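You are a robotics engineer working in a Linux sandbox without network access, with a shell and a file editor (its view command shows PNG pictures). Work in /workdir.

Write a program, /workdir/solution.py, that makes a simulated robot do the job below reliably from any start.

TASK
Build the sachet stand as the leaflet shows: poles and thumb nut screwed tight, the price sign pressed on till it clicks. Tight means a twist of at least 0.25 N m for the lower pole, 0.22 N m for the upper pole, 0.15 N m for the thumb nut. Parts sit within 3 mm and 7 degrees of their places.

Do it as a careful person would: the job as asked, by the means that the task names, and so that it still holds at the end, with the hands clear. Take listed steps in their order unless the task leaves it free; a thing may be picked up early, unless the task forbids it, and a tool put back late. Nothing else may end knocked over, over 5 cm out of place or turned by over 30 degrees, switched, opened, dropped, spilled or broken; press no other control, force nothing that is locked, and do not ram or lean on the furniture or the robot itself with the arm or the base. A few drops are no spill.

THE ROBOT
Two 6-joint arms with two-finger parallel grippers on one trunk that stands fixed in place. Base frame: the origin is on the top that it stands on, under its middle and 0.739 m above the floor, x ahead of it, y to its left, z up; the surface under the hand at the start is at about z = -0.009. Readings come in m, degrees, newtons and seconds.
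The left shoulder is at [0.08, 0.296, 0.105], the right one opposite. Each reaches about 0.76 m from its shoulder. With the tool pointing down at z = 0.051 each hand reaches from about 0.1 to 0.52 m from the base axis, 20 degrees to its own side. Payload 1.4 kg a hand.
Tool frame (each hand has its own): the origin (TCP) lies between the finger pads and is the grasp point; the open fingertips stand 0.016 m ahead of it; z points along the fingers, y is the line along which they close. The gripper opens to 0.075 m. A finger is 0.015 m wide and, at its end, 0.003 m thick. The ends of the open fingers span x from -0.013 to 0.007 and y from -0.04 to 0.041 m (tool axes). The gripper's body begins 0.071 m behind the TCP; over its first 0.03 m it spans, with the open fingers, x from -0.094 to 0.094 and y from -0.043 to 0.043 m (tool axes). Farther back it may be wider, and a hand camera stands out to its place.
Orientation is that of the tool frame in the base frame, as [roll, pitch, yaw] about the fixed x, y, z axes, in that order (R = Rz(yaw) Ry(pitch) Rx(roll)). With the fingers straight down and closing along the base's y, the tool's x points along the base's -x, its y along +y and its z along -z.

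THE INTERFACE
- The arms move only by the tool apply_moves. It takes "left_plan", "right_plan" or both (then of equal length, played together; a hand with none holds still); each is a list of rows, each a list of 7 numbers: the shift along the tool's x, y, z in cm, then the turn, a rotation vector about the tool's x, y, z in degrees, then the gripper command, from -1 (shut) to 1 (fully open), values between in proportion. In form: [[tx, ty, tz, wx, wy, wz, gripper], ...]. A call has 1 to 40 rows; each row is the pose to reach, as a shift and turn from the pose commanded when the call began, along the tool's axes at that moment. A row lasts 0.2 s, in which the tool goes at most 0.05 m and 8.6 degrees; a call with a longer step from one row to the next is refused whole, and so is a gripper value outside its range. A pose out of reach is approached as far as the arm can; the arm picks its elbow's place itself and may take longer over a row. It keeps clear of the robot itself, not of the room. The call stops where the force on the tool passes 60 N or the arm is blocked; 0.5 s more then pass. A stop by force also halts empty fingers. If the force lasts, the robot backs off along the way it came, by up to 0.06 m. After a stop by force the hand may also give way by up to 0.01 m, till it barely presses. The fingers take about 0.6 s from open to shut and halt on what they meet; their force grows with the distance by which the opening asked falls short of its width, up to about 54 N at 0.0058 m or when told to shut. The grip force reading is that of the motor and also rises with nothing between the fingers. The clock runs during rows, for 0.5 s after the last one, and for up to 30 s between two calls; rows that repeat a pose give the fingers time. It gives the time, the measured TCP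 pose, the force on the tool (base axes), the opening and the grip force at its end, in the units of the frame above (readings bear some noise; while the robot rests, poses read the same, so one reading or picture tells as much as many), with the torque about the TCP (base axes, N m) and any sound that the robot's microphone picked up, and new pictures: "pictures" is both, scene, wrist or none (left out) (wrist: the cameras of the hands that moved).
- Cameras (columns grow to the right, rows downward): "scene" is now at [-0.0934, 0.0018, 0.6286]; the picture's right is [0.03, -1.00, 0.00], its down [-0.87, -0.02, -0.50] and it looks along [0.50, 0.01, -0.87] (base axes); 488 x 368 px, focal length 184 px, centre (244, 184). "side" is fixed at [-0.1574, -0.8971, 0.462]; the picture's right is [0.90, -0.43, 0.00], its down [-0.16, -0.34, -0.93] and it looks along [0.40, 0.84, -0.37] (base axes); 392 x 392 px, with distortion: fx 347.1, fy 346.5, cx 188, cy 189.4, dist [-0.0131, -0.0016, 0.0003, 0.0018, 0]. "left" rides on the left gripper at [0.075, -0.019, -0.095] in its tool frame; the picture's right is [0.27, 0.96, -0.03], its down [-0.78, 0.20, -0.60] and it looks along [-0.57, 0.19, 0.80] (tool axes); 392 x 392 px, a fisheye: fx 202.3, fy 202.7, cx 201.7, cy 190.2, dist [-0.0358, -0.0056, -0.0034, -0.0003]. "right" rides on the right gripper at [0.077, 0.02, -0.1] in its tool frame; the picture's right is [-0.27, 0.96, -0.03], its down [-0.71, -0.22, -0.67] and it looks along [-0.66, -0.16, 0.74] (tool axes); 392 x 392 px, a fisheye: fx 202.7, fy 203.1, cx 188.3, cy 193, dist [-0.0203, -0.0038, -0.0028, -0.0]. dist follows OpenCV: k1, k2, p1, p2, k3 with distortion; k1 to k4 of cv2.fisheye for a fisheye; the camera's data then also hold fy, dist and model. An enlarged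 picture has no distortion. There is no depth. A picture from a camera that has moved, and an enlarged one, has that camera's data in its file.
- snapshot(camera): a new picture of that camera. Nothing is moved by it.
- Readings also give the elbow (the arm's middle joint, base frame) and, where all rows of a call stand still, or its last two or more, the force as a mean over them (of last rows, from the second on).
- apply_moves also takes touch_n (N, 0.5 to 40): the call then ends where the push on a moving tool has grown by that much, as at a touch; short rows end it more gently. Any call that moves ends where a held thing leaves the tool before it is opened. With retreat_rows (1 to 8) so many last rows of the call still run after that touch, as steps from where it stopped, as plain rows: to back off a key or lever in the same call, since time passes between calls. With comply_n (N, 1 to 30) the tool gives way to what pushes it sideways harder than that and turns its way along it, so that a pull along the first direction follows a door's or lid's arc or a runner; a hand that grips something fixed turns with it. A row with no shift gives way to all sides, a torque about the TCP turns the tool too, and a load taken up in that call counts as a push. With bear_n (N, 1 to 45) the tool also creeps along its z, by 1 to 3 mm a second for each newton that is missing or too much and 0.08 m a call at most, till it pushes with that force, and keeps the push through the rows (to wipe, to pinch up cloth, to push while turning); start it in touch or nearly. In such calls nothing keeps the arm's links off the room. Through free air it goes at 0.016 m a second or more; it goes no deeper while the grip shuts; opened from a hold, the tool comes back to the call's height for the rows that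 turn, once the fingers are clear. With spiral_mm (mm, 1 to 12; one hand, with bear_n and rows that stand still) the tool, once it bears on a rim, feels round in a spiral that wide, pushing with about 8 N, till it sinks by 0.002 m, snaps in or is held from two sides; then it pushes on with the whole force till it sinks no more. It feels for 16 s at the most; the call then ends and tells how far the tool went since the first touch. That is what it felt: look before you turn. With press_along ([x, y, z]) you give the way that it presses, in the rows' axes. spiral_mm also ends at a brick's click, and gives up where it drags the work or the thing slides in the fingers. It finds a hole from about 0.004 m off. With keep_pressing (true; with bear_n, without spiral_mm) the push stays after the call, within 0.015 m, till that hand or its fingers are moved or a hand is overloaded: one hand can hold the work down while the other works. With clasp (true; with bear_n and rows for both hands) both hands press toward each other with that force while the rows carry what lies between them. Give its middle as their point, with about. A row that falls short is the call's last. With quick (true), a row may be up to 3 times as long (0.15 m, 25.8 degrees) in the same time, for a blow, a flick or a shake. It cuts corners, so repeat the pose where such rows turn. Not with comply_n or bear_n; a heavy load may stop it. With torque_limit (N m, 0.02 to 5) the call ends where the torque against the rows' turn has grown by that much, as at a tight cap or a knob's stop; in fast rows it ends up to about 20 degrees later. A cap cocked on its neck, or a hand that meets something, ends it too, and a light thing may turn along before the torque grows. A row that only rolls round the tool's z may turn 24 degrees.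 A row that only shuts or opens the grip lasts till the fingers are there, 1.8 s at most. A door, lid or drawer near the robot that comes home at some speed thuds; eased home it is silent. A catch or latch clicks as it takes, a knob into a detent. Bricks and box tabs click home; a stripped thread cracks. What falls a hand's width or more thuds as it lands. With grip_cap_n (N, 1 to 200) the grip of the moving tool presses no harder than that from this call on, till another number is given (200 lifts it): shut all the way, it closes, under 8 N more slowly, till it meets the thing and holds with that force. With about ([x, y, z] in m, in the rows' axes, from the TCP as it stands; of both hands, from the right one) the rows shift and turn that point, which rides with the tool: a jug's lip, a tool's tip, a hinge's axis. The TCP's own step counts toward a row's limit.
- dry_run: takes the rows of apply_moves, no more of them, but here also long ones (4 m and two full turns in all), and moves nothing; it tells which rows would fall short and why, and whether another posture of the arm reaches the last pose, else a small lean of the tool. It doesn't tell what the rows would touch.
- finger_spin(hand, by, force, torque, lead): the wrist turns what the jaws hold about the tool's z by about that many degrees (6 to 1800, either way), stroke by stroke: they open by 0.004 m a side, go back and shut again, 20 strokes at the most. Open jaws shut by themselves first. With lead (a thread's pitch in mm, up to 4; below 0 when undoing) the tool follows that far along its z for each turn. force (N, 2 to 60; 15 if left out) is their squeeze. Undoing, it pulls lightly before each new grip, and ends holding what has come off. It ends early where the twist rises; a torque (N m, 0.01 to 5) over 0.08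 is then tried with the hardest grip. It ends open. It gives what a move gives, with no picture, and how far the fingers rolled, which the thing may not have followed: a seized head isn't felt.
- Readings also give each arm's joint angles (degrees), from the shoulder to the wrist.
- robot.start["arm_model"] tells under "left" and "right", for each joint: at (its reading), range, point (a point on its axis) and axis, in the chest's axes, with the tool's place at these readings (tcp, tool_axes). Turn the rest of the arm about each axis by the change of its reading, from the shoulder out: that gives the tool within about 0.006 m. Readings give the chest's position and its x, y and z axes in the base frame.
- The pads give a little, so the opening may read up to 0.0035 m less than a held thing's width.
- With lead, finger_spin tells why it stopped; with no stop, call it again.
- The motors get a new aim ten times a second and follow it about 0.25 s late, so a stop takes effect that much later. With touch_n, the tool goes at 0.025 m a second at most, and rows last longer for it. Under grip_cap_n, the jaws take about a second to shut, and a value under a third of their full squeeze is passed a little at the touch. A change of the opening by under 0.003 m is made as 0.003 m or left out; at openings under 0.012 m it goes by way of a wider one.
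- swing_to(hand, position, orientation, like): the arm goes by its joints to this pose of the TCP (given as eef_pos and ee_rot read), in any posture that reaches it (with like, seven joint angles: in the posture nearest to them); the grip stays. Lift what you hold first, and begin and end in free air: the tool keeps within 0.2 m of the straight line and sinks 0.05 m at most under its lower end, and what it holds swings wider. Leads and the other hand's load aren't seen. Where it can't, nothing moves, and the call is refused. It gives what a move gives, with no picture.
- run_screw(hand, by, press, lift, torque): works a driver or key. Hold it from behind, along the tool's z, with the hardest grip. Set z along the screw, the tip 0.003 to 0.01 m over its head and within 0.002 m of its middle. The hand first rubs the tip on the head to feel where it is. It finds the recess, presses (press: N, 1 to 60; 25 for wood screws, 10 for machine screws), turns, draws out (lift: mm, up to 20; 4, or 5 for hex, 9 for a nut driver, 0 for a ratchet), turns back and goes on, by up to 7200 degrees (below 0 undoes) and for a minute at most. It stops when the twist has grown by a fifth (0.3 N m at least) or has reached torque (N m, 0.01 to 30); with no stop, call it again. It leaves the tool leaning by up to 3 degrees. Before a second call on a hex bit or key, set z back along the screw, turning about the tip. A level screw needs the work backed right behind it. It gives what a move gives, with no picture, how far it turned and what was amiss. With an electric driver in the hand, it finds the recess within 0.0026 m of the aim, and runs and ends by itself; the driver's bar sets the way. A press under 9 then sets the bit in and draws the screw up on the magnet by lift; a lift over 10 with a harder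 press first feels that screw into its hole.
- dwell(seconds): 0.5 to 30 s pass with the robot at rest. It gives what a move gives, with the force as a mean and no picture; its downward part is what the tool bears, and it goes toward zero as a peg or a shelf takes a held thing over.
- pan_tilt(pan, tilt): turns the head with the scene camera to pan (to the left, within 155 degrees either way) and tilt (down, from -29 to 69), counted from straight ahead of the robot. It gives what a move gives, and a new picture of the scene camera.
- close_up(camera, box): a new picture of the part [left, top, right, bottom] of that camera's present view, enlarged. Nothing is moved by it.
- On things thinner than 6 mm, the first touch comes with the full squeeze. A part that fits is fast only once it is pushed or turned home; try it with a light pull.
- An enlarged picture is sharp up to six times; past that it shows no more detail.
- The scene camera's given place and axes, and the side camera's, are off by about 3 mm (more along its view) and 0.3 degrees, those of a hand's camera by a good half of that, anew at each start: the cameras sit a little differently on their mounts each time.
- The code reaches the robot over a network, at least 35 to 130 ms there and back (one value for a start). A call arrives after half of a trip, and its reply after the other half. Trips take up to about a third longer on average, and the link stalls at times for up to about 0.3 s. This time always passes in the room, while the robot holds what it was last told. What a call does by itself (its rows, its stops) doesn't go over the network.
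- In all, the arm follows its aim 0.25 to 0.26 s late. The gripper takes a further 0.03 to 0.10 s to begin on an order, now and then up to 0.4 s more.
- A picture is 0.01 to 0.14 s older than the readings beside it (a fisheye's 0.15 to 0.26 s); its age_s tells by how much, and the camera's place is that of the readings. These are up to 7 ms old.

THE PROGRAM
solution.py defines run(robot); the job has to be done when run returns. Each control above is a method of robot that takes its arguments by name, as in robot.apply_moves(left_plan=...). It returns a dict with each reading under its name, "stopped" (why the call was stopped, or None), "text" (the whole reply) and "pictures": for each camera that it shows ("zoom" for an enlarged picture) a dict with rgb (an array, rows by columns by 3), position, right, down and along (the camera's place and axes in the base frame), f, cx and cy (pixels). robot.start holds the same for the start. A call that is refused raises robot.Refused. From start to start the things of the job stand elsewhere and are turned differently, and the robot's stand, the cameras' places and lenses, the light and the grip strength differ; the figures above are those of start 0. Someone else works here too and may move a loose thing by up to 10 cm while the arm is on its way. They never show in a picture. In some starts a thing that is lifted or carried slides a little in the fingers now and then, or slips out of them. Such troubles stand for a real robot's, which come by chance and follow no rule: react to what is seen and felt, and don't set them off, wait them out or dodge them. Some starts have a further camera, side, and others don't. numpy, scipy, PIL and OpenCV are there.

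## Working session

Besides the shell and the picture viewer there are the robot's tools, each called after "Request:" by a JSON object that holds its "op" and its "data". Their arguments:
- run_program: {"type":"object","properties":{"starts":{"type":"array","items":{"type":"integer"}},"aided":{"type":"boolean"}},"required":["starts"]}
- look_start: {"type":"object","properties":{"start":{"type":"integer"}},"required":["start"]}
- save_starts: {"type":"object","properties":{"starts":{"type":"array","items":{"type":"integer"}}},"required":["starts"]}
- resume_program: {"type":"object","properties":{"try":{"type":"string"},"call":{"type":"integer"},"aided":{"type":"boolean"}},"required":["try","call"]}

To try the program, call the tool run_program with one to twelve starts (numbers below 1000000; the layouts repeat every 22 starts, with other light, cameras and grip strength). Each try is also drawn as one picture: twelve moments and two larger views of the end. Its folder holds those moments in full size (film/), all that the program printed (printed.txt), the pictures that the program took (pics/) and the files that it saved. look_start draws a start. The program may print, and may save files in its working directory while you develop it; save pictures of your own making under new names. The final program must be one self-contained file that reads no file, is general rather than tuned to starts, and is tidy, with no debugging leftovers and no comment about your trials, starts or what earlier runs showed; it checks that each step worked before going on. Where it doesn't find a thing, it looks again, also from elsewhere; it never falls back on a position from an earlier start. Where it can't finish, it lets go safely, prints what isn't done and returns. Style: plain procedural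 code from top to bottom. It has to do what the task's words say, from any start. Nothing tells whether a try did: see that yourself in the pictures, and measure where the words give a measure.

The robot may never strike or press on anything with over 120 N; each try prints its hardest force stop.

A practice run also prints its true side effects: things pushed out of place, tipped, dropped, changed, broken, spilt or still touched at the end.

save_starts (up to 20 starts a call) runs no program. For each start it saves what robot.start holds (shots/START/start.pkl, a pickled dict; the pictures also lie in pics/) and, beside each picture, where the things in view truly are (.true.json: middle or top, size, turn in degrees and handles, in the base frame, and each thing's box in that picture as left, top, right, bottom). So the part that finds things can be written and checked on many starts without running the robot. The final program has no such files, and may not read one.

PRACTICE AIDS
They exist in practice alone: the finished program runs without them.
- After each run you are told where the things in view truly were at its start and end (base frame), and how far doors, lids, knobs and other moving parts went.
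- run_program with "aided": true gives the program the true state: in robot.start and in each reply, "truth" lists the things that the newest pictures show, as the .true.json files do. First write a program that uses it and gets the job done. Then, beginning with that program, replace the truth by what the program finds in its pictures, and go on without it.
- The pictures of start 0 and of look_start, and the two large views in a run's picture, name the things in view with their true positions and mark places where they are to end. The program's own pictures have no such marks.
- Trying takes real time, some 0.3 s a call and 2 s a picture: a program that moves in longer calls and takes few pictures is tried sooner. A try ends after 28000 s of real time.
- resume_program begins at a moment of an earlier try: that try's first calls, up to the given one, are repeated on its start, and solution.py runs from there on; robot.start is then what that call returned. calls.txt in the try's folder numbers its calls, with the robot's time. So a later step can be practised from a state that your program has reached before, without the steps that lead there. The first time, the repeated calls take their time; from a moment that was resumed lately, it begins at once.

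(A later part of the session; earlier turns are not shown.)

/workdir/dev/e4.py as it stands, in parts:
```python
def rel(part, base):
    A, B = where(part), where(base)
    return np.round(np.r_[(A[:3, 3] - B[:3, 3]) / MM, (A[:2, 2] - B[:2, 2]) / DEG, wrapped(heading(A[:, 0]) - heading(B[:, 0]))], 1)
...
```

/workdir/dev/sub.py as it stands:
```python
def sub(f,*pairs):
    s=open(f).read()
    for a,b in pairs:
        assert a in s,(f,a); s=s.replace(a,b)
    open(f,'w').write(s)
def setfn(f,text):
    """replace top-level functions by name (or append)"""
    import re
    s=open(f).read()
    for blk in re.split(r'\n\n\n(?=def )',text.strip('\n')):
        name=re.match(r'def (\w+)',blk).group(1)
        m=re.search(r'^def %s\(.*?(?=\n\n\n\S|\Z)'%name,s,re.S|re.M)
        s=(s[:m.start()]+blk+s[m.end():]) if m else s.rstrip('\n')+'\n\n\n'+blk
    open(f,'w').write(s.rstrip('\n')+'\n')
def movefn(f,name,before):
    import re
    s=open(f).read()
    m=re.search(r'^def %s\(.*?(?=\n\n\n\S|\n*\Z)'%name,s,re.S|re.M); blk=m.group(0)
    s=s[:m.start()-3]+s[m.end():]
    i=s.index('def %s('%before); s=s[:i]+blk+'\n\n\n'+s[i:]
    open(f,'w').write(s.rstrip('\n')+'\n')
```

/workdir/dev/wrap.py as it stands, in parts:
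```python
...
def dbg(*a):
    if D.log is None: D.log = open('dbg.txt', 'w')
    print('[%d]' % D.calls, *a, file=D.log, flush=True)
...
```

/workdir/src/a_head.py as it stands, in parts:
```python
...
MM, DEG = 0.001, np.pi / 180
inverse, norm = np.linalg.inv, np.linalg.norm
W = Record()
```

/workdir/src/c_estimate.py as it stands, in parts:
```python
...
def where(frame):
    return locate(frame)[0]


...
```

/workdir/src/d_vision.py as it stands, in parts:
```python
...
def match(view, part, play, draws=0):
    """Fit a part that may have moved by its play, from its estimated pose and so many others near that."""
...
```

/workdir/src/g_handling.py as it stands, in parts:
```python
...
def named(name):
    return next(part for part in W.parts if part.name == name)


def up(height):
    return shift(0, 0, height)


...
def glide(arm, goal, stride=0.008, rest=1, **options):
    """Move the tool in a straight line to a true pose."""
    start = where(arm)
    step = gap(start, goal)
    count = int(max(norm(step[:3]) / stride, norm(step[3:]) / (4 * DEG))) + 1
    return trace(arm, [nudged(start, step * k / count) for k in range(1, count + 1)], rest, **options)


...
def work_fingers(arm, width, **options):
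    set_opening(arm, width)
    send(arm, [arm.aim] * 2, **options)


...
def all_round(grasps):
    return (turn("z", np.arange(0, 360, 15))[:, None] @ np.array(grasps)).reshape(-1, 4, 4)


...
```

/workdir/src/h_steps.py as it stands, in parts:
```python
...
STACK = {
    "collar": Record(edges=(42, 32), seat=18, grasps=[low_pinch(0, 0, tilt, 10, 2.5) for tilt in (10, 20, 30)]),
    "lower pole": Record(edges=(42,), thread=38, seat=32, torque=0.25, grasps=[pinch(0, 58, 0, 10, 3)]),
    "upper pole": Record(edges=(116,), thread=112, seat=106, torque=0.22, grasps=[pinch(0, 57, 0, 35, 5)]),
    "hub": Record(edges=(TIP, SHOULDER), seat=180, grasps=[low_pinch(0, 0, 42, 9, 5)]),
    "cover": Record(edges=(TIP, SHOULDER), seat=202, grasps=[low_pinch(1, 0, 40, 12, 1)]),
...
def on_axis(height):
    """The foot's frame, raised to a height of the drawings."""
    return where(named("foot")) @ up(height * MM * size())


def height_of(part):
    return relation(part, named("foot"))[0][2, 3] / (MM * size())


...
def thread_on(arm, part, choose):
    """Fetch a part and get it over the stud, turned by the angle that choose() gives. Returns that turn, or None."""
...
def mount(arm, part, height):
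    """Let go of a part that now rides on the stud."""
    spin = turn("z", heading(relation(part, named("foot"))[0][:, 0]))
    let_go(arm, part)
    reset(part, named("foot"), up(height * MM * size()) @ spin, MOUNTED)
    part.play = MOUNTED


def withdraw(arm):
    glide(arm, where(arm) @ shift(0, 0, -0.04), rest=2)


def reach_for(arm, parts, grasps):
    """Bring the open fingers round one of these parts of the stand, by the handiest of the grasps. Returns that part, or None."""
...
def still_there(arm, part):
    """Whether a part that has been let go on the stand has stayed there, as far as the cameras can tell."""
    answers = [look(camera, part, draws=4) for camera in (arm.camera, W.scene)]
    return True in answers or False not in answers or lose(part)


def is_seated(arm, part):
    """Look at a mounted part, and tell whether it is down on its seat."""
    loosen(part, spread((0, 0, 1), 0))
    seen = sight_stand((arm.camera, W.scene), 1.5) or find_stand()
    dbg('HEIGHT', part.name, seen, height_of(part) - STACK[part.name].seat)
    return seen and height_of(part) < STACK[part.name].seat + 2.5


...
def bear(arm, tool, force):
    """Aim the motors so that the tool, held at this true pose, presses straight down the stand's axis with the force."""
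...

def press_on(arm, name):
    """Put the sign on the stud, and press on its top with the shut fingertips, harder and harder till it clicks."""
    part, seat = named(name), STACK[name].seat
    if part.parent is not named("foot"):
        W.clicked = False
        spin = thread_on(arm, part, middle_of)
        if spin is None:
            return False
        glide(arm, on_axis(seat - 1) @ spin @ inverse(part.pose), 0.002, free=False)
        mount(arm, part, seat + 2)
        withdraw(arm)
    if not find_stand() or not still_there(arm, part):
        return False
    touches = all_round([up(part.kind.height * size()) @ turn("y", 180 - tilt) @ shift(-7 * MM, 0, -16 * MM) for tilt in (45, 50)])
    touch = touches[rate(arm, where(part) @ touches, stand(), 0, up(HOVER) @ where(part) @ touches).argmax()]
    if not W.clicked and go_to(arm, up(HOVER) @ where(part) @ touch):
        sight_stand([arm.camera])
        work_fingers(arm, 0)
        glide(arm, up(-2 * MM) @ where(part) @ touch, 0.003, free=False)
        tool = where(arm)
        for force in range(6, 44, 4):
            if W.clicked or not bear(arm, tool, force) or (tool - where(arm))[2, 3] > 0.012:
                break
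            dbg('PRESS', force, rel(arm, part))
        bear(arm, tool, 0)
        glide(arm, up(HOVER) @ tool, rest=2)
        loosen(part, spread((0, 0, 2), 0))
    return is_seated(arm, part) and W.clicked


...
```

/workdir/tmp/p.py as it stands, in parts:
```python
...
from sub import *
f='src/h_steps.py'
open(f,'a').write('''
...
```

Request:
{"op": "run_program", "data": {"starts": [66,67,68,69,70,71,72,73,74,75,76,77], "aided": true}}

```text
start 66: the program ran to its end; ended at 1919 s after 1223 calls; force stops 0; side effects: none; picture: runs/023_start66/film.png
truly, at the start (base frame, m): stand foot middle [0.367, -0.145, 0.012], turned 101.0 degrees; collar middle [0.339, 0.037, -0.002], turned -59.0 degrees; slotted hub middle [0.352, 0.192, 0.002], turned -12.0 degrees; hook arm middle [0.099, 0.002, 0.004], turned 108.0 degrees; hook arm middle [0.166, -0.24, 0.004], turned -36.0 degrees; hook arm middle [0.249, -0.004, 0.004], turned -110.0 degrees; hook arm middle [0.221, 0.103, 0.004], turned -138.0 degrees; hook arm middle [0.139, -0.024, 0.004], turned -87.0 degrees; hook arm middle [0.466, 0.037, 0.004], turned -115.0 degrees; hub cover middle [0.413, -0.403, -0.005], turned 106.0 degrees; lower pole middle [0.209, -0.133, 0.004], turned -123.0 degrees; upper pole middle [0.492, -0.244, 0.054], turned -118.0 degrees; thumb nut middle [0.262, -0.29, -0.003], turned 159.0 degrees; price sign middle [0.176, -0.353, 0.008], turned 105.0 degrees; rosette middle [0.347, -0.512, 0.0], turned -44.0 degrees; rosette middle [0.428, -0.551, 0.0], turned -125.0 degrees
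truly, at the end (base frame, m): stand foot middle [0.367, -0.145, 0.012], turned 100.0 degrees; collar middle [0.366, -0.145, 0.016], turned -90.0 degrees; slotted hub middle [0.366, -0.145, 0.181], turned -129.0 degrees; hook arm middle [0.347, -0.096, 0.186], turned 111.0 degrees; hook arm middle [0.399, -0.104, 0.186], turned 51.0 degrees; hook arm middle [0.334, -0.186, 0.186], turned -129.0 degrees; hook arm middle [0.385, -0.193, 0.186], turned -69.0 degrees; hook arm middle [0.315, -0.137, 0.186], turned 171.0 degrees; hook arm middle [0.418, -0.153, 0.186], turned -9.0 degrees; hub cover middle [0.366, -0.145, 0.196], turned 130.0 degrees; lower pole middle [0.367, -0.145, 0.065], turned -61.0 degrees; upper pole middle [0.367, -0.145, 0.159], turned 39.0 degrees; thumb nut middle [0.367, -0.145, 0.206], turned -172.0 degrees; price sign middle [0.367, -0.145, 0.229], turned -98.0 degrees; plug-in bulb middle [0.213, -0.498, 0.001], turned -106.0 degrees; plug-in bulb middle [0.164, -0.479, 0.001], turned -46.0 degrees
s sign 63 1; s hook 529 1; s hook 605 1; x 5 763; s hook 763 1; s hook 814 1; s sign 1075 1; x sign 1103; s sign 1103 1; The sachet stand is built.
calls 1223 real s 3052

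start 67: the program ran to its end; ended at 1573 s after 999 calls; force stops 0; side effects: none; picture: runs/023_start67/film.png
truly, at the start (base frame, m): stand foot middle [0.356, -0.074, 0.021], turned -109.0 degrees; collar middle [0.266, -0.25, 0.007], turned 112.0 degrees; slotted hub middle [0.125, -0.102, 0.011], turned -50.0 degrees; hook arm middle [0.185, 0.233, 0.013], turned -139.0 degrees; hook arm middle [0.253, -0.006, 0.013], turned -112.0 degrees; hook arm middle [0.471, -0.119, 0.013], turned -94.0 degrees; hook arm middle [0.419, 0.125, 0.013], turned -54.0 degrees; hook arm middle [0.468, 0.135, 0.013], turned 105.0 degrees; hook arm middle [0.336, 0.178, 0.013], turned -99.0 degrees; hub cover middle [0.35, -0.327, 0.004], turned -42.0 degrees; lower pole middle [0.279, 0.189, 0.012], turned -79.0 degrees; upper pole middle [0.494, -0.227, 0.064], turned -125.0 degrees; thumb nut middle [0.18, 0.108, 0.006], turned 137.0 degrees; price sign middle [0.265, 0.101, 0.016], turned -103.0 degrees; rosette middle [0.423, -0.403, 0.008], turned -97.0 degrees; rosette middle [0.349, -0.422, 0.008], turned -113.0 degrees
truly, at the end (base frame, m): stand foot middle [0.357, -0.077, 0.021], turned -112.0 degrees; collar middle [0.356, -0.077, 0.025], turned 97.0 degrees; slotted hub middle [0.357, -0.077, 0.193], turned -174.0 degrees; hook arm middle [0.325, -0.034, 0.199], turned 126.0 degrees; hook arm middle [0.304, -0.083, 0.199], turned -174.0 degrees; hook arm middle [0.378, -0.028, 0.199], turned 66.0 degrees; hook arm middle [0.335, -0.126, 0.199], turned -114.0 degrees; hook arm middle [0.41, -0.072, 0.199], turned 6.0 degrees; hook arm middle [0.388, -0.121, 0.199], turned -54.0 degrees; hub cover middle [0.357, -0.077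, 0.209], turned -11.0 degrees; lower pole middle [0.357, -0.077, 0.075], turned -42.0 degrees; upper pole middle [0.357, -0.077, 0.172], turned 49.0 degrees; thumb nut middle [0.357, -0.077, 0.22], turned 81.0 degrees; price sign middle [0.356, -0.077, 0.244], turned -123.0 degrees; plug-in bulb middle [0.276, -0.426, 0.008], turned -112.0 degrees; rosette middle [0.349, -0.422, 0.008], turned -113.0 degrees
x sign 909; x sign 927; x sign 945; x sign 963; x sign 981; x sign 998; Not done: sign
calls 999 real s 2735

start 68: the program ran to its end; ended at 1912 s after 1243 calls; force stops 0; side effects: none; picture: runs/023_start68/film.png
truly, at the start (base frame, m): stand foot middle [0.371, 0.047, 0.012], turned -172.0 degrees; collar middle [0.151, 0.058, -0.002], turned 178.0 degrees; slotted hub middle [0.162, -0.141, 0.002], turned 58.0 degrees; hook arm middle [0.354, 0.425, 0.004], turned -123.0 degrees; hook arm middle [0.456, 0.203, 0.004], turned -83.0 degrees; hook arm middle [0.186, 0.465, 0.004], turned 78.0 degrees; hook arm middle [0.088, 0.146, 0.004], turned -147.0 degrees; hook arm middle [0.481, 0.333, 0.004], turned 88.0 degrees; hook arm middle [0.234, 0.256, 0.004], turned 121.0 degrees; hub cover middle [0.348, -0.164, -0.005], turned -125.0 degrees; lower pole middle [0.298, 0.254, 0.004], turned 91.0 degrees; upper pole middle [0.446, -0.1, 0.055], turned -101.0 degrees; thumb nut middle [0.368, 0.271, -0.003], turned 95.0 degrees; price sign middle [0.165, 0.384, 0.008], turned 168.0 degrees; rosette middle [0.329, -0.27, -0.001], turned -77.0 degrees; rosette middle [0.418, -0.366, -0.001], turned -63.0 degrees
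truly, at the end (base frame, m): stand foot middle [0.371, 0.047, 0.012], turned -173.0 degrees; collar middle [0.371, 0.048, 0.016], turned -156.0 degrees; slotted hub middle [0.371, 0.047, 0.184], turned 36.0 degrees; hook arm middle [0.365, 0.1, 0.19], turned 96.0 degrees; hook arm middle [0.322, 0.068, 0.19], turned 156.0 degrees; hook arm middle [0.414, 0.079, 0.19], turned 36.0 degrees; hook arm middle [0.377, -0.006, 0.19], turned -84.0 degrees; hook arm middle [0.328, 0.016, 0.19], turned -144.0 degrees; hook arm middle [0.42, 0.026, 0.19], turned -24.0 degrees; hub cover middle [0.371, 0.047, 0.199], turned -117.0 degrees; lower pole middle [0.371, 0.047, 0.066], turned 56.0 degrees; upper pole middle [0.371, 0.047, 0.162], turned 166.0 degrees; thumb nut middle [0.371, 0.047, 0.21], turned -121.0 degrees; price sign middle [0.371, 0.047, 0.235], turned 138.0 degrees; plug-in bulb middle [0.299, -0.354, -0.001], turned -67.0 degrees; plug-in bulb middle [0.261, -0.303, -0.001], turned -84.0 degrees
s sign 56 1; x collar 134; s hook 637 1; s hook 663 1; x sign 1162; x sign 1178; x sign 1194; x sign 1210; x sign 1226; x sign 1242; Not done: sign
calls 1243 real s 3257

start 69: the program ran to its end; ended at 1953 s after 1239 calls; force stops 0; side effects: none; picture: runs/023_start69/film.png
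truly, at the start (base frame, m): stand foot middle [0.332, 0.036, 0.019], turned -105.0 degrees; collar middle [0.309, -0.144, 0.006], turned 61.0 degrees; slotted hub middle [0.454, 0.003, 0.01], turned -74.0 degrees; hook arm middle [0.481, 0.215, 0.012], turned -41.0 degrees; hook arm middle [0.119, 0.01, 0.012], turned -37.0 degrees; hook arm middle [0.475, 0.152, 0.012], turned -171.0 degrees; hook arm middle [0.509, 0.384, 0.012], turned -112.0 degrees; hook arm middle [0.269, -0.272, 0.012], turned 78.0 degrees; hook arm middle [0.127, 0.279, 0.012], turned 76.0 degrees; hub cover middle [0.18, -0.091, 0.003], turned 179.0 degrees; lower pole middle [0.328, 0.356, 0.011], turned -124.0 degrees; upper pole middle [0.396, -0.136, 0.061], turned -145.0 degrees; thumb nut middle [0.175, 0.056, 0.005], turned -174.0 degrees; price sign middle [0.256, 0.152, 0.015], turned 84.0 degrees; rosette middle [0.405, -0.412, 0.007], turned -71.0 degrees; rosette middle [0.304, -0.375, 0.007], turned -83.0 degrees
truly, at the end (base frame, m): stand foot middle [0.333, 0.036, 0.019], turned -105.0 degrees; collar middle [0.333, 0.036, 0.023], turned 83.0 degrees; slotted hub middle [0.333, 0.036, 0.188], turned -138.0 degrees; hook arm middle [0.294, 0.001, 0.193], turned -138.0 degrees; hook arm middle [0.372, 0.071, 0.193], turned 42.0 degrees; hook arm middle [0.283, 0.052, 0.193], turned 162.0 degrees; hook arm middle [0.383, 0.02, 0.193], turned -18.0 degrees; hook arm middle [0.344, -0.015, 0.193], turned -78.0 degrees; hook arm middle [0.322, 0.087, 0.193], turned 102.0 degrees; hub cover middle [0.333, 0.036, 0.203], turned -162.0 degrees; lower pole middle [0.333, 0.036, 0.072], turned 31.0 degrees; upper pole middle [0.333, 0.036, 0.167], turned 100.0 degrees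; thumb nut middle [0.333, 0.036, 0.214], turned 95.0 degrees; price sign middle [0.333, 0.036, 0.237], turned 106.0 degrees; plug-in bulb middle [0.232, -0.369, 0.007], turned -128.0 degrees; rosette middle [0.304, -0.375, 0.007], turned -83.0 degrees
s hook 57 1; x 1 428; s hook 711 1; x 6 739; s hook 739 1; s hook 780 1; s hook 815 1; s hook 849 1; x 6 873; s hook 873 1; The sachet stand is built.
calls 1239 real s 2938

start 70: the program ran to its end; ended at 1676 s after 1094 calls; force stops 0; side effects: none; picture: runs/023_start70/film.png
truly, at the start (base frame, m): stand foot middle [0.419, -0.12, 0.021], turned -100.0 degrees; collar middle [0.379, -0.434, 0.007], turned 12.0 degrees; slotted hub middle [0.204, -0.366, 0.011], turned -137.0 degrees; hook arm middle [0.286, -0.089, 0.013], turned -143.0 degrees; hook arm middle [0.138, 0.137, 0.013], turned -122.0 degrees; hook arm middle [0.209, -0.013, 0.013], turned 45.0 degrees; hook arm middle [0.441, 0.246, 0.013], turned -58.0 degrees; hook arm middle [0.321, 0.022, 0.013], turned 141.0 degrees; hook arm middle [0.51, 0.135, 0.013], turned 81.0 degrees; hub cover middle [0.416, 0.041, 0.004], turned -80.0 degrees; lower pole middle [0.272, -0.259, 0.012], turned 12.0 degrees; upper pole middle [0.365, -0.276, 0.062], turned -97.0 degrees; thumb nut middle [0.177, -0.172, 0.006], turned 108.0 degrees; price sign middle [0.416, 0.133, 0.016], turned 130.0 degrees; rosette middle [0.306, -0.471, 0.008], turned -130.0 degrees; rosette middle [0.413, -0.513, 0.008], turned -77.0 degrees
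truly, at the end (base frame, m): stand foot middle [0.417, -0.122, 0.021], turned -104.0 degrees; collar middle [0.417, -0.122, 0.024], turned 62.0 degrees; slotted hub middle [0.417, -0.122, 0.187], turned 115.0 degrees; hook arm middle [0.366, -0.118, 0.193], turned 175.0 degrees; hook arm middle [0.447, -0.08, 0.193], turned 55.0 degrees; hook arm middle [0.439, -0.169, 0.193], turned -65.0 degrees; hook arm middle [0.469, -0.126, 0.193], turned -5.0 degrees; hook arm middle [0.388, -0.164, 0.193], turned -125.0 degrees; hook arm middle [0.395, -0.075, 0.193], turned 115.0 degrees; hub cover middle [0.417, -0.122, 0.202], turned -81.0 degrees; lower pole middle [0.417, -0.122, 0.072], turned 157.0 degrees; upper pole middle [0.417, -0.122, 0.166], turned -70.0 degrees; thumb nut middle [0.417, -0.122, 0.213], turned 65.0 degrees; price sign middle [0.417, -0.122, 0.236], turned 113.0 degrees; plug-in bulb middle [0.205, -0.442, 0.009], turned -75.0 degrees; plug-in bulb middle [0.242, -0.454, 0.009], turned -75.0 degrees
s hub 60 1; x sign 1004; x sign 1022; x sign 1039; x sign 1057; x sign 1075; x sign 1093; Not done: sign
calls 1094 real s 2879

start 71: the program ran to its end; ended at 1670 s after 1088 calls; force stops 0; side effects: none; picture: runs/023_start71/film.png
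truly, at the start (base frame, m): stand foot middle [0.407, 0.215, 0.019], turned -123.0 degrees; collar middle [0.464, 0.496, 0.004], turned 82.0 degrees; slotted hub middle [0.36, 0.56, 0.008], turned -62.0 degrees; hook arm middle [0.242, 0.278, 0.011], turned -126.0 degrees; hook arm middle [0.12, 0.435, 0.011], turned 14.0 degrees; hook arm middle [0.191, 0.483, 0.011], turned 104.0 degrees; hook arm middle [0.273, 0.361, 0.011], turned 160.0 degrees; hook arm middle [0.243, 0.576, 0.011], turned 145.0 degrees; hook arm middle [0.487, 0.411, 0.011], turned -7.0 degrees; hub cover middle [0.24, 0.028, 0.001], turned -170.0 degrees; lower pole middle [0.542, -0.029, 0.01], turned 138.0 degrees; upper pole middle [0.41, 0.03, 0.064], turned -90.0 degrees; thumb nut middle [0.337, 0.014, 0.003], turned -51.0 degrees; price sign middle [0.251, 0.168, 0.014], turned -49.0 degrees; rosette middle [0.416, -0.289, 0.005], turned -75.0 degrees; rosette middle [0.48, -0.256, 0.005], turned -74.0 degrees
truly, at the end (base frame, m): stand foot middle [0.404, 0.214, 0.019], turned -128.0 degrees; collar middle [0.404, 0.214, 0.023], turned 29.0 degrees; slotted hub middle [0.404, 0.215, 0.2], turned -166.0 degrees; hook arm middle [0.349, 0.201, 0.206], turned -166.0 degrees; hook arm middle [0.419, 0.269, 0.206], turned 74.0 degrees; hook arm middle [0.443, 0.175, 0.206], turned -46.0 degrees; hook arm middle [0.388, 0.161, 0.206], turned -106.0 degrees; hook arm middle [0.458, 0.229, 0.206], turned 14.0 degrees; hook arm middle [0.364, 0.255, 0.206], turned 134.0 degrees; hub cover middle [0.404, 0.215, 0.216], turned -122.0 degrees; lower pole middle [0.404, 0.214, 0.075], turned -17.0 degrees; upper pole middle [0.404, 0.214, 0.177], turned 148.0 degrees; thumb nut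 middle [0.404, 0.214, 0.228], turned -88.0 degrees; price sign middle [0.404, 0.214, 0.253], turned -79.0 degrees; plug-in bulb middle [0.241, -0.279, 0.005], turned -73.0 degrees; rosette middle [0.313, -0.249, 0.005], turned -68.0 degrees
s hub 59 1; s hook 82 1; s lower pole 162 1; s lower pole 184 1; The sachet stand is built.
calls 1088 real s 2896

start 72: the program ran to its end; ended at 1753 s after 1130 calls; force stops 0; side effects: none; picture: runs/023_start72/film.png
truly, at the start (base frame, m): stand foot middle [0.353, -0.087, 0.013], turned 174.0 degrees; collar middle [0.466, 0.035, -0.001], turned -162.0 degrees; slotted hub middle [0.168, -0.355, 0.003], turned 28.0 degrees; hook arm middle [0.165, 0.036, 0.005], turned 169.0 degrees; hook arm middle [0.204, -0.039, 0.005], turned 69.0 degrees; hook arm middle [0.452, -0.192, 0.005], turned -76.0 degrees; hook arm middle [0.179, 0.149, 0.005], turned 54.0 degrees; hook arm middle [0.324, 0.369, 0.005], turned -85.0 degrees; hook arm middle [0.361, 0.083, 0.005], turned -72.0 degrees; hub cover middle [0.221, -0.208, -0.005], turned 27.0 degrees; lower pole middle [0.437, 0.177, 0.004], turned 137.0 degrees; upper pole middle [0.368, -0.227, 0.059], turned -92.0 degrees; thumb nut middle [0.283, 0.107, -0.003], turned 143.0 degrees; price sign middle [0.517, 0.229, 0.009], turned -167.0 degrees; rosette middle [0.419, -0.432, -0.001], turned -60.0 degrees; rosette middle [0.254, -0.433, -0.001], turned -112.0 degrees
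truly, at the end (base frame, m): stand foot middle [0.354, -0.087, 0.013], turned 174.0 degrees; collar middle [0.353, -0.087, 0.018], turned 163.0 degrees; slotted hub middle [0.354, -0.087, 0.195], turned -55.0 degrees; hook arm middle [0.321, -0.041, 0.201], turned 125.0 degrees; hook arm middle [0.298, -0.092, 0.201], turned -175.0 degrees; hook arm middle [0.409, -0.082, 0.201], turned 5.0 degrees; hook arm middle [0.33, -0.138, 0.201], turned -115.0 degrees; hook arm middle [0.377, -0.036, 0.201], turned 65.0 degrees; hook arm middle [0.386, -0.133, 0.201], turned -55.0 degrees; hub cover middle [0.354, -0.087, 0.211], turned 81.0 degrees; lower pole middle [0.354, -0.087, 0.07], turned 85.0 degrees; upper pole middle [0.354, -0.087, 0.172], turned -165.0 degrees; thumb nut middle [0.354, -0.087, 0.223], turned -97.0 degrees; price sign middle [0.354, -0.087, 0.247], turned -144.0 degrees; rosette middle [0.254, -0.433, -0.001], turned -112.0 degrees; plug-in bulb middle [0.179, -0.423, 0.0], turned -99.0 degrees
s hub 60 1; s hub 436 1; x cover 883; The sachet stand is built.
calls 1130 real s 2864

start 73: the program ran to its end; ended at 1795 s after 1124 calls; force stops 0; side effects: none; picture: runs/023_start73/film.png
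truly, at the start (base frame, m): stand foot middle [0.359, 0.176, 0.013], turned 102.0 degrees; collar middle [0.422, 0.326, -0.001], turned -143.0 degrees; slotted hub middle [0.203, -0.013, 0.003], turned -167.0 degrees; hook arm middle [0.213, 0.136, 0.005], turned 148.0 degrees; hook arm middle [0.499, -0.07, 0.005], turned -92.0 degrees; hook arm middle [0.371, 0.433, 0.005], turned 83.0 degrees; hook arm middle [0.424, 0.476, 0.005], turned 128.0 degrees; hook arm middle [0.156, 0.222, 0.005], turned 155.0 degrees; hook arm middle [0.087, 0.46, 0.005], turned -22.0 degrees; hub cover middle [0.372, -0.142, -0.004], turned 43.0 degrees; lower pole middle [0.325, 0.306, 0.005], turned -38.0 degrees; upper pole middle [0.44, 0.01, 0.058], turned -50.0 degrees; thumb nut middle [0.371, -0.023, -0.002], turned -79.0 degrees; price sign middle [0.44, 0.576, 0.009], turned 141.0 degrees; rosette middle [0.451, -0.269, 0.0], turned -99.0 degrees; rosette middle [0.408, -0.352, 0.0], turned -146.0 degrees
truly, at the end (base frame, m): stand foot middle [0.359, 0.175, 0.013], turned 101.0 degrees; collar middle [0.358, 0.175, 0.018], turned 177.0 degrees; slotted hub middle [0.358, 0.175, 0.19], turned -169.0 degrees; hook arm middle [0.395, 0.134, 0.196], turned -49.0 degrees; hook arm middle [0.376, 0.226, 0.196], turned 71.0 degrees; hook arm middle [0.305, 0.164, 0.196], turned -169.0 degrees; hook arm middle [0.412, 0.185, 0.196], turned 11.0 degrees; hook arm middle [0.322, 0.216, 0.196], turned 131.0 degrees; hook arm middle [0.341, 0.123, 0.196], turned -109.0 degrees; hub cover middle [0.359, 0.175, 0.206], turned 80.0 degrees; lower pole middle [0.359, 0.175, 0.068], turned 34.0 degrees; upper pole middle [0.359, 0.175, 0.168], turned 127.0 degrees; thumb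 nut middle [0.359, 0.175, 0.217], turned -173.0 degrees; price sign middle [0.359, 0.175, 0.241], turned 76.0 degrees; plug-in bulb middle [0.295, -0.304, 0.001], turned -139.0 degrees; plug-in bulb middle [0.224, -0.314, 0.001], turned -46.0 degrees
s lower pole 125 1; s lower pole 145 1; s lower pole 169 1; s lower pole 182 1; s hook 809 1; s hook 845 1; The sachet stand is built.
calls 1124 real s 2964

start 74: the program ran to its end; ended at 1917 s after 1223 calls; force stops 0; side effects: none; picture: runs/023_start74/film.png
truly, at the start (base frame, m): stand foot middle [0.383, 0.069, 0.018], turned -68.0 degrees; collar middle [0.1, -0.164, 0.004], turned 142.0 degrees; slotted hub middle [0.233, -0.299, 0.008], turned -40.0 degrees; hook arm middle [0.105, 0.033, 0.01], turned -129.0 degrees; hook arm middle [0.195, 0.074, 0.01], turned 163.0 degrees; hook arm middle [0.234, 0.03, 0.01], turned 6.0 degrees; hook arm middle [0.15, 0.188, 0.01], turned -13.0 degrees; hook arm middle [0.16, 0.273, 0.01], turned -149.0 degrees; hook arm middle [0.321, 0.216, 0.01], turned -124.0 degrees; hub cover middle [0.363, -0.294, 0.0], turned 93.0 degrees; lower pole middle [0.249, -0.142, 0.009], turned -152.0 degrees; upper pole middle [0.363, -0.153, 0.063], turned -102.0 degrees; thumb nut middle [0.464, 0.215, 0.003], turned -129.0 degrees; price sign middle [0.276, 0.356, 0.013], turned 178.0 degrees; rosette middle [0.456, -0.359, 0.005], turned -140.0 degrees; rosette middle [0.375, -0.393, 0.005], turned -64.0 degrees
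truly, at the end (base frame, m): stand foot middle [0.384, 0.074, 0.018], turned -85.0 degrees; collar middle [0.383, 0.074, 0.022], turned 169.0 degrees; slotted hub middle [0.384, 0.074, 0.196], turned -72.0 degrees; hook arm middle [0.347, 0.033, 0.202], turned -132.0 degrees; hook arm middle [0.366, 0.126, 0.202], turned 108.0 degrees; hook arm middle [0.401, 0.022, 0.202], turned -72.0 degrees; hook arm middle [0.438, 0.063, 0.202], turned -12.0 degrees; hook arm middle [0.421, 0.115, 0.202], turned 48.0 degrees; hook arm middle [0.33, 0.085, 0.202], turned 168.0 degrees; hub cover middle [0.383, 0.074, 0.212], turned -151.0 degrees; lower pole middle [0.384, 0.074, 0.074], turned 92.0 degrees; upper pole middle [0.384, 0.074, 0.174], turned 44.0 degrees; thumb nut middle [0.384, 0.074, 0.223], turned 63.0 degrees; price sign middle [0.384, 0.074, 0.247], turned -179.0 degrees; plug-in bulb middle [0.243, -0.36, 0.006], turned -118.0 degrees; plug-in bulb middle [0.313, -0.389, 0.006], turned -49.0 degrees
s collar 65 1; s hook 394 1; s hook 447 1; s hook 606 1; x 3 633; s hook 633 1; s hook 723 1; The sachet stand is built.
calls 1223 real s 2984

start 75: the program ran to its end; ended at 1689 s after 1037 calls; force stops 0; side effects: none; picture: runs/023_start75/film.png
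truly, at the start (base frame, m): stand foot middle [0.338, -0.039, 0.014], turned 92.0 degrees; collar middle [0.108, -0.189, 0.0], turned 176.0 degrees; slotted hub middle [0.234, -0.133, 0.004], turned -2.0 degrees; hook arm middle [0.298, 0.354, 0.006], turned -6.0 degrees; hook arm middle [0.167, -0.038, 0.006], turned -26.0 degrees; hook arm middle [0.23, 0.027, 0.006], turned -85.0 degrees; hook arm middle [0.382, 0.196, 0.006], turned -65.0 degrees; hook arm middle [0.002, -0.167, 0.006], turned -16.0 degrees; hook arm middle [0.209, 0.19, 0.006], turned -69.0 degrees; hub cover middle [0.22, -0.286, -0.002], turned 66.0 degrees; lower pole middle [0.298, 0.24, 0.006], turned -172.0 degrees; upper pole middle [0.324, -0.147, 0.054], turned -101.0 degrees; thumb nut middle [0.169, 0.072, 0.0], turned -88.0 degrees; price sign middle [0.425, 0.253, 0.009], turned -81.0 degrees; rosette middle [0.33, -0.393, 0.002], turned -65.0 degrees; rosette middle [0.343, -0.474, 0.002], turned -77.0 degrees
truly, at the end (base frame, m): stand foot middle [0.33, -0.037, 0.014], turned 70.0 degrees; collar middle [0.33, -0.038, 0.018], turned 50.0 degrees; slotted hub middle [0.33, -0.037, 0.175], turned 1.0 degrees; hook arm middle [0.28, -0.038, 0.18], turned -179.0 degrees; hook arm middle [0.355, 0.007, 0.18], turned 61.0 degrees; hook arm middle [0.306, -0.081, 0.18], turned -119.0 degrees; hook arm middle [0.356, -0.079, 0.18], turned -59.0 degrees; hook arm middle [0.305, 0.006, 0.18], turned 121.0 degrees; hook arm middle [0.38, -0.036, 0.18], turned 1.0 degrees; hub cover middle [0.33, -0.038, 0.189], turned 31.0 degrees; lower pole middle [0.33, -0.037, 0.064], turned -160.0 degrees; upper pole middle [0.33, -0.037, 0.155], turned -95.0 degrees; thumb nut middle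 [0.33, -0.037, 0.2], turned 129.0 degrees; price sign middle [0.33, -0.037, 0.223], turned 118.0 degrees; rosette middle [0.33, -0.393, 0.002], turned -65.0 degrees; rosette middle [0.252, -0.454, 0.002], turned -39.0 degrees
x sign 951; x sign 968; x sign 985; x sign 1002; x sign 1019; x sign 1036; Not done: sign
calls 1037 real s 2834

start 76: the program ran to its end; ended at 2043 s after 1225 calls; force stops 0; side effects: none; picture: runs/023_start76/film.png
truly, at the start (base frame, m): stand foot middle [0.361, -0.006, 0.02], turned -114.0 degrees; collar middle [0.405, 0.236, 0.006], turned -22.0 degrees; slotted hub middle [0.25, -0.225, 0.01], turned 160.0 degrees; hook arm middle [0.447, 0.14, 0.012], turned 150.0 degrees; hook arm middle [0.165, 0.289, 0.012], turned 75.0 degrees; hook arm middle [0.249, 0.062, 0.012], turned 77.0 degrees; hook arm middle [0.34, 0.189, 0.012], turned 32.0 degrees; hook arm middle [0.481, 0.042, 0.012], turned 69.0 degrees; hook arm middle [0.241, 0.184, 0.012], turned -34.0 degrees; hub cover middle [0.138, 0.116, 0.003], turned -60.0 degrees; lower pole middle [0.381, 0.348, 0.011], turned 75.0 degrees; upper pole middle [0.411, -0.149, 0.061], turned -89.0 degrees; thumb nut middle [0.426, -0.266, 0.005], turned 44.0 degrees; price sign middle [0.504, 0.296, 0.015], turned -136.0 degrees; rosette middle [0.409, -0.393, 0.007], turned -72.0 degrees; rosette middle [0.278, -0.308, 0.007], turned -144.0 degrees
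truly, at the end (base frame, m): stand foot middle [0.36, -0.004, 0.02], turned -122.0 degrees; collar middle [0.359, -0.005, 0.023], turned -162.0 degrees; slotted hub middle [0.36, -0.004, 0.185], turned 71.0 degrees; hook arm middle [0.343, -0.053, 0.19], turned -109.0 degrees; hook arm middle [0.326, 0.034, 0.19], turned 131.0 degrees; hook arm middle [0.393, -0.043, 0.19], turned -49.0 degrees; hook arm middle [0.41, 0.005, 0.19], turned 11.0 degrees; hook arm middle [0.377, 0.044, 0.19], turned 71.0 degrees; hook arm middle [0.309, -0.014, 0.19], turned -169.0 degrees; hub cover middle [0.36, -0.005, 0.199], turned -121.0 degrees; lower pole middle [0.36, -0.004, 0.071], turned -59.0 degrees; upper pole middle [0.36, -0.004, 0.164], turned -147.0 degrees; thumb nut middle [0.36, -0.004, 0.21], turned 12.0 degrees; price sign middle [0.36, -0.005, 0.234], turned 88.0 degrees; rosette middle [0.278, -0.308, 0.007], turned -144.0 degrees; plug-in bulb middle [0.177, -0.38, 0.008], turned -68.0 degrees
s hook 449 1; s hook 474 1; x sign 1139; x sign 1156; x sign 1173; x sign 1190; x sign 1207; x sign 1224; Not done: sign
calls 1225 real s 3306

start 77: the program ran to its end; ended at 1743 s after 1102 calls; force stops 0; side effects: none; picture: runs/023_start77/film.png
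truly, at the start (base frame, m): stand foot middle [0.331, 0.045, 0.016], turned -79.0 degrees; collar middle [0.347, 0.255, 0.001], turned -59.0 degrees; slotted hub middle [0.23, 0.322, 0.005], turned 36.0 degrees; hook arm middle [0.171, 0.033, 0.008], turned 122.0 degrees; hook arm middle [0.437, -0.171, 0.008], turned 24.0 degrees; hook arm middle [0.219, 0.107, 0.008], turned -98.0 degrees; hook arm middle [0.373, 0.403, 0.008], turned -66.0 degrees; hook arm middle [0.347, 0.191, 0.008], turned -32.0 degrees; hook arm middle [0.412, 0.249, 0.008], turned 84.0 degrees; hub cover middle [0.326, -0.297, -0.002], turned -41.0 degrees; lower pole middle [0.44, 0.081, 0.007], turned 96.0 degrees; upper pole middle [0.415, -0.029, 0.06], turned -114.0 degrees; thumb nut middle [0.148, -0.245, 0.0], turned -78.0 degrees; price sign middle [0.311, -0.125, 0.011], turned 45.0 degrees; rosette middle [0.411, -0.349, 0.002], turned -99.0 degrees; rosette middle [0.37, -0.402, 0.002], turned -66.0 degrees
truly, at the end (base frame, m): stand foot middle [0.331, 0.045, 0.016], turned -80.0 degrees; collar middle [0.331, 0.045, 0.02], turned -120.0 degrees; slotted hub middle [0.331, 0.045, 0.195], turned -138.0 degrees; hook arm middle [0.278, 0.062, 0.201], turned 162.0 degrees; hook arm middle [0.32, 0.099, 0.201], turned 102.0 degrees; hook arm middle [0.383, 0.027, 0.201], turned -18.0 degrees; hook arm middle [0.342, -0.009, 0.201], turned -78.0 degrees; hook arm middle [0.289, 0.008, 0.201], turned -138.0 degrees; hook arm middle [0.373, 0.082, 0.201], turned 42.0 degrees; hub cover middle [0.331, 0.045, 0.211], turned -3.0 degrees; lower pole middle [0.331, 0.045, 0.071], turned -154.0 degrees; upper pole middle [0.331, 0.045, 0.172], turned -83.0 degrees; thumb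 nut middle [0.331, 0.045, 0.222], turned 106.0 degrees; price sign middle [0.331, 0.045, 0.247], turned 6.0 degrees; plug-in bulb middle [0.249, -0.368, 0.002], turned -104.0 degrees; plug-in bulb middle [0.186, -0.353, 0.002], turned -115.0 degrees
s nut 877 1; s nut 910 1; The sachet stand is built.
calls 1102 real s 2922
```

```bash
cd /workdir; ./dv 023_start67 885 909 . 190 | grep -v MARK; for s in 66 67 68 69 70 71 72 73 74 75 76 77; do echo -n "$s: "; ./dv 023_start$s 0 3000 'PRESS|heard: (snap|click|pop)|HEIGHT sign' | head -12 | awk '/PRESS/ {printf "%s ", $3} /heard/ {printf "SNAP "} /HEIGHT/ {printf "H%.1f ", $NF} END {print ""}'; done
```

```text
[885] mv r 6} t 1451.0 [.3535,-.081,.2527] F [2.1,.4,2.0] M [-.04,.1,.01] w .0438 50.9
[885] EDGE sign 232.7 0 [.7 .1 230.7 .2 .1 -28.1] 227.40523318633447
[886] mv r 3} t 1452.2 [.3528,-.0806,.2512] F [1.9,.2,1.4] M [-.02,.02,.0] w .0438 51.2
[886] EDGE sign 230 0 [.3 .6 229.2 -.1 -.2 -28.] 225.94487027866026
[887] mv r 4} t 1453.5 [.353,-.0807,.2492] F [1.6,.7,2.1] M [-.04,.05,-.04] w .0438 51.0
[888] mv r 2} t 1454.5 [.354,-.0819,.2493] F [.4,-1.3,.4] M [.01,.0,.01] w .0438 51.3
[889] mv r 2} t 1455.7 [.354,-.0818,.2492] F [.2,1.0,.1] M [.0,.04,.02] w .0486 .1
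[890] mv r 2} t 1456.9 [.3542,-.0821,.2492] F [-.5,.0,-.4] M [-.02,.03,-.03] w .0627 .0
[891] mv r 8} t 1459.1 [.3299,-.0997,.2812] F [-.8,-.4,-2.1] M [.04,-.01,.03] w .0627 .1
[892] fit scene sign sup .76 sh .54 sur 3 mm [.5 .3 -0.] deg [.3 .3 -.2]
[893] fit right sign sup .60 sh 1.00 sur 2 mm [.2 -.4 -.6] deg [.8 4.1 -.3]
[894] fit scene sign sup .76 sh .54 sur 3 mm [.3 -.2 .2] deg [.4 2.1 2.]
[895] mv r 5} t 1461.0 [.3532,-.082,.2929] F [-2.3,-1.1,-3.3] M [.04,-.01,.01] w .0627 .2
[895] MISS .4 3
[896] fit right sign sup .64 sh 1.00 sur 4 mm [-.7 .4 .4] deg [-1. -1.5 .1]
[897] mv r 2} t 1462.5 [.3531,-.0819,.2928] F [-2.2,.3,-3.5] M [.01,-.03,-.04] w .0 38.9
[898] mv r 8} t 1464.7 [.3538,-.0827,.2745] F [2.2,.6,1.0] M [-.04,.04,.02] w .0 39.0
[899] mv r 4} t 1466.0 [.3543,-.0844,.2728] F [.4,.3,4.6] M [.02,-.08,.01] w .0 38.4
[899] PRESS 6 [-4.7 -3.9 47. 32.8 24.1 -104.5]
[900] mv r 4} t 1467.4 [.3538,-.0848,.2719] F [.0,.8,8.4] M [.02,-.06,-.01] w .0 39.2
[900] PRESS 10 [-5. -4.5 46.2 32.7 23.8 -104.5]
[901] mv r 4} t 1468.7 [.3525,-.0857,.2703] F [-.8,.5,12.2] M [.08,-.11,.03] w .0 38.5
[901] PRESS 14 [-6.2 -5.4 44.6 32.5 23.6 -104.4]
[902] mv r 4} t 1470.1 [.3534,-.0859,.2673] F [.4,.7,15.3] M [.09,-.17,.0] w .0 39.0
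[902] PRESS 18 [-5.5 -5.6 42.1 32.2 23.3 -104.3]
[903] mv r 4} t 1471.5 [.353,-.0863,.2632] F [-.7,.4,18.6] M [.1,-.19,.01] w .0 39.3
[903] PRESS 22 [-5.8 -6.1 38. 31.8 22.9 -104.2]
[904] mv r 4} t 1472.8 [.3528,-.0865,.2623] F [.4,.4,21.9] M [.11,-.24,-.04] w .0 38.6
[904] PRESS 26 [-5.9 -6.4 37.1 31.8 22.7 -104.2]
[905] mv r 4} t 1474.2 [.3524,-.0869,.2615] F [-.6,-.7,25.5] M [.11,-.32,-.03] w .0 39.0
[906] mv r 8} t 1476.3 [.3545,-.0838,.274] F [.1,.1,2.1] M [.02,.02,-.01] w .0 39.1
[907] mv r 5} t 1477.9 [.3535,-.082,.294] F [-1.9,-1.4,-2.4] M [-.01,-.03,-.01] w .0 39.0
[908] fit right sign sup .63 sh 1.00 sur 3 mm [.7 -.2 -.4] deg [.8 5.5 -1.]
[909] fit scene sign sup .69 sh .86 sur 7 mm [.3 -.6 -1.] deg [.8 3.3 4.5]
[909] HEIGHT sign True 2.5602559954860453
[909] STEP sign False
66: 6 10 14 18 22 SNAP 26 H1.1 
67: 6 10 14 18 22 26 H2.6 6 10 14 18 22 
68: 6 10 14 18 H2.2 6 10 14 18 H2.7 6 10 
69: 6 SNAP 10 H0.6 
70: 6 10 14 18 H1.7 6 10 14 18 22 26 H1.6 
71: 6 10 14 18 22 26 30 SNAP H0.7 
72: 6 10 14 18 SNAP 22 H1.0 
73: 6 10 14 18 22 SNAP H1.4 
74: SNAP 6 H0.9 
75: 6 10 14 18 22 H2.0 6 10 14 18 22 H1.8 
76: 6 10 14 18 22 H1.5 6 10 14 18 22 H1.6 
77: 6 10 14 18 22 26 SNAP H1.1 
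```

```bash
cd /workdir && cat > tmp/ed.py <<'E'
import sys; sys.path.insert(0,'dev')
from sub import *
setfn('src/h_steps.py','''def press_on(arm, name):
    """Put the sign on the stud and, holding it straight, press harder and harder till it clicks."""
    part, seat = named(name), STACK[name].seat
    if part.parent is not named("foot"):
        W.clicked = False
        spin = thread_on(arm, part, middle_of)
        if spin is None:
            return False
        glide(arm, on_axis(seat) @ spin @ inverse(part.pose), 0.002, free=False)
    elif reach_for(arm, [part], all_round(STACK[name].grasps)):
        work_fingers(arm, 0)
    else:
        return False
    tool = where(arm)
    for force in range(6, 44, 4):
        if W.clicked or not bear(arm, tool, force) or (tool - where(arm))[2, 3] > 0.022:
            break
        dbg('PRESS', force, rel(part, named('foot')), height_of(part))
    bear(arm, up(-1.5 * MM) @ tool, 0)
    mount(arm, part, seat + 2 * (not W.clicked))
    withdraw(arm)
    return is_seated(arm, part) and (W.clicked or still_there(arm, part)) and W.clicked
''')
sub('src/h_steps.py',('''    return is_seated(arm, part) and (W.clicked or still_there(arm, part)) and W.clicked
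''','''    seated = is_seated(arm, part)
    if not W.clicked:
        still_there(arm, part)
    return seated and W.clicked
'''))
E
python tmp/ed.py; cat > dev/yaw.py <<'E'
import sys,re,glob,ast
for d in sorted(glob.glob('runs/%s_*'%sys.argv[1])):
    rows=[];out=[]
    for l in open(d+'/dbg.txt'):
        m=re.match(r'\[(\d+)\] YAW (\S+) tool (\S+) (.*)',l)
        if m: rows.append((float(m[2]),float(m[3]),dict(ast.literal_eval(m[4]))))
        elif 'TIGHT' in l: done=rows; rows=[]; out.append(done)
        elif 'STEP' in l or 'TWIST' in l: rows=[]
    print(d[-2:])
    for r in out:
        w=lambda a:(a+180)%360-180
        s=' '.join('%d'%round(x[0]*100) for x in r[1:])
        t=''.join(' %s%d'%(k[0],-w(r[-1][2][k]-r[0][2][k])) for k in ('stand','lower','upper','thumb') if k in r[0][2] and k in r[-1][2])
        print('   tool%d'%-w(r[-1][1]-r[0][1])+t,'|',s)
E
python dev/yaw.py 023
```

```text
66
   tool1 s0 l1 u0 t0 | 5 23 33 46 57
   tool16 s0 l7 u15 t0 | 9 25 25 29 22 21 29 25 32 27 28 34 33 29 38 35 36 30
   tool1 s0 l0 u2 t2 | 13 23 39 36
67
   tool0 s0 l0 u0 t0 | 12 20 37 47 55
   tool1 s0 l1 u1 t0 | 7 35 48
   tool5 s0 l1 u1 t6 | 4 20 19 21 21 19 28 49
68
   tool7 s0 l7 u0 t0 | 10 19 22 23 26 31 34 39 40 43 50
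   tool7 s0 l7 u7 t0 | 6 21 26 29 35 33 44 38 38 57
   tool8 s0 l0 u1 t8 | 11 16 19 24 21 16 21 20 20 43
69
   tool2 s0 l2 u0 t0 | 12 25 34 46 47
   tool9 s0 l7 u9 t0 | 12 18 16 27 24 24 22 26 34 39 49
   tool0 s0 l1 u1 t1 | 17 33 44
70
   tool1 s0 l1 u0 t0 | 9 24 34 48 55
   tool1 s0 l1 u2 t0 | 11 41 41
   tool16 s0 l2 u2 t15 | 11 14 20 17 21 24 23 24 24 26 27 22 26 28 24 28 29 32
71
   tool3 s0 l2 u0 t0 | 6 19 38 36 40 44 44
   tool16 s0 l6 u16 t0 | 18 17 16 20 23 22 14 24 21 22 25 28 19 27 23 32 29 30
   tool3 s0 l3 u3 t0 | 24 28 30 46 54
   tool12 s0 l1 u1 t10 | 5 24 24 19 25 27 30 22 28 20 22 25 26 45
72
   tool7 s0 l5 u0 t0 | 10 24 25 31 35 33 35 37 45 42 47
   tool16 s0 l6 u16 t0 | 2 13 23 22 21 26 24 29 26 29 31 29 25 35 30 33 29 23
   tool6 s0 l1 u1 t6 | 11 20 22 17 18 21 35 38
73
   tool2 s0 l3 u0 t0 | 9 28 37 42 42 52
   tool16 s0 l7 u16 t0 | 16 16 13 20 10 21 22 17 20 26 21 19 22 21 21 35 36 43
   tool14 s0 l1 u1 t13 | 7 16 13 13 18 17 14 15 19 16 16 14 16 20 22 47
74
   tool0 s1 l1 u0 t0 | 8 27 46 51
   tool1 s0 l1 u2 t0 | 37 27 49
   tool14 s0 l3 u2 t13 | 17 21 17 22 21 22 22 24 21 25 26 20 20 24 25 39 59
75
   tool1 s0 l2 u0 t0 | 6 26 33 46 50
   tool3 s0 l2 u2 t0 | 13 26 42 38 42
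   tool0 s0 l1 u1 t1 | 27 49
76
   tool1 s0 l2 u0 t0 | 12 26 38 46 48
   tool6 s0 l6 u6 t0 | 15 26 31 31 34 34 40 45
   tool3 s0 l1 u2 t1 | 14 25 31 34 33
77
   tool5 s0 l1 u0 t0 | 1 23 30 32 35 36 39 43 46
   tool16 s1 l6 u16 t0 | 13 9 10 16 20 11 9 17 18 14 16 17 17 9 14 19 28 29
   tool11 s0 l4 u4 t0 | 2 23 17 22 28 25 35 25 34 35 32 44 32 45
   tool15 s0 l2 u1 t2 | 7 24 28 27 25 20 19 14 9 3 9 9 20 21 30 30 33 41
```

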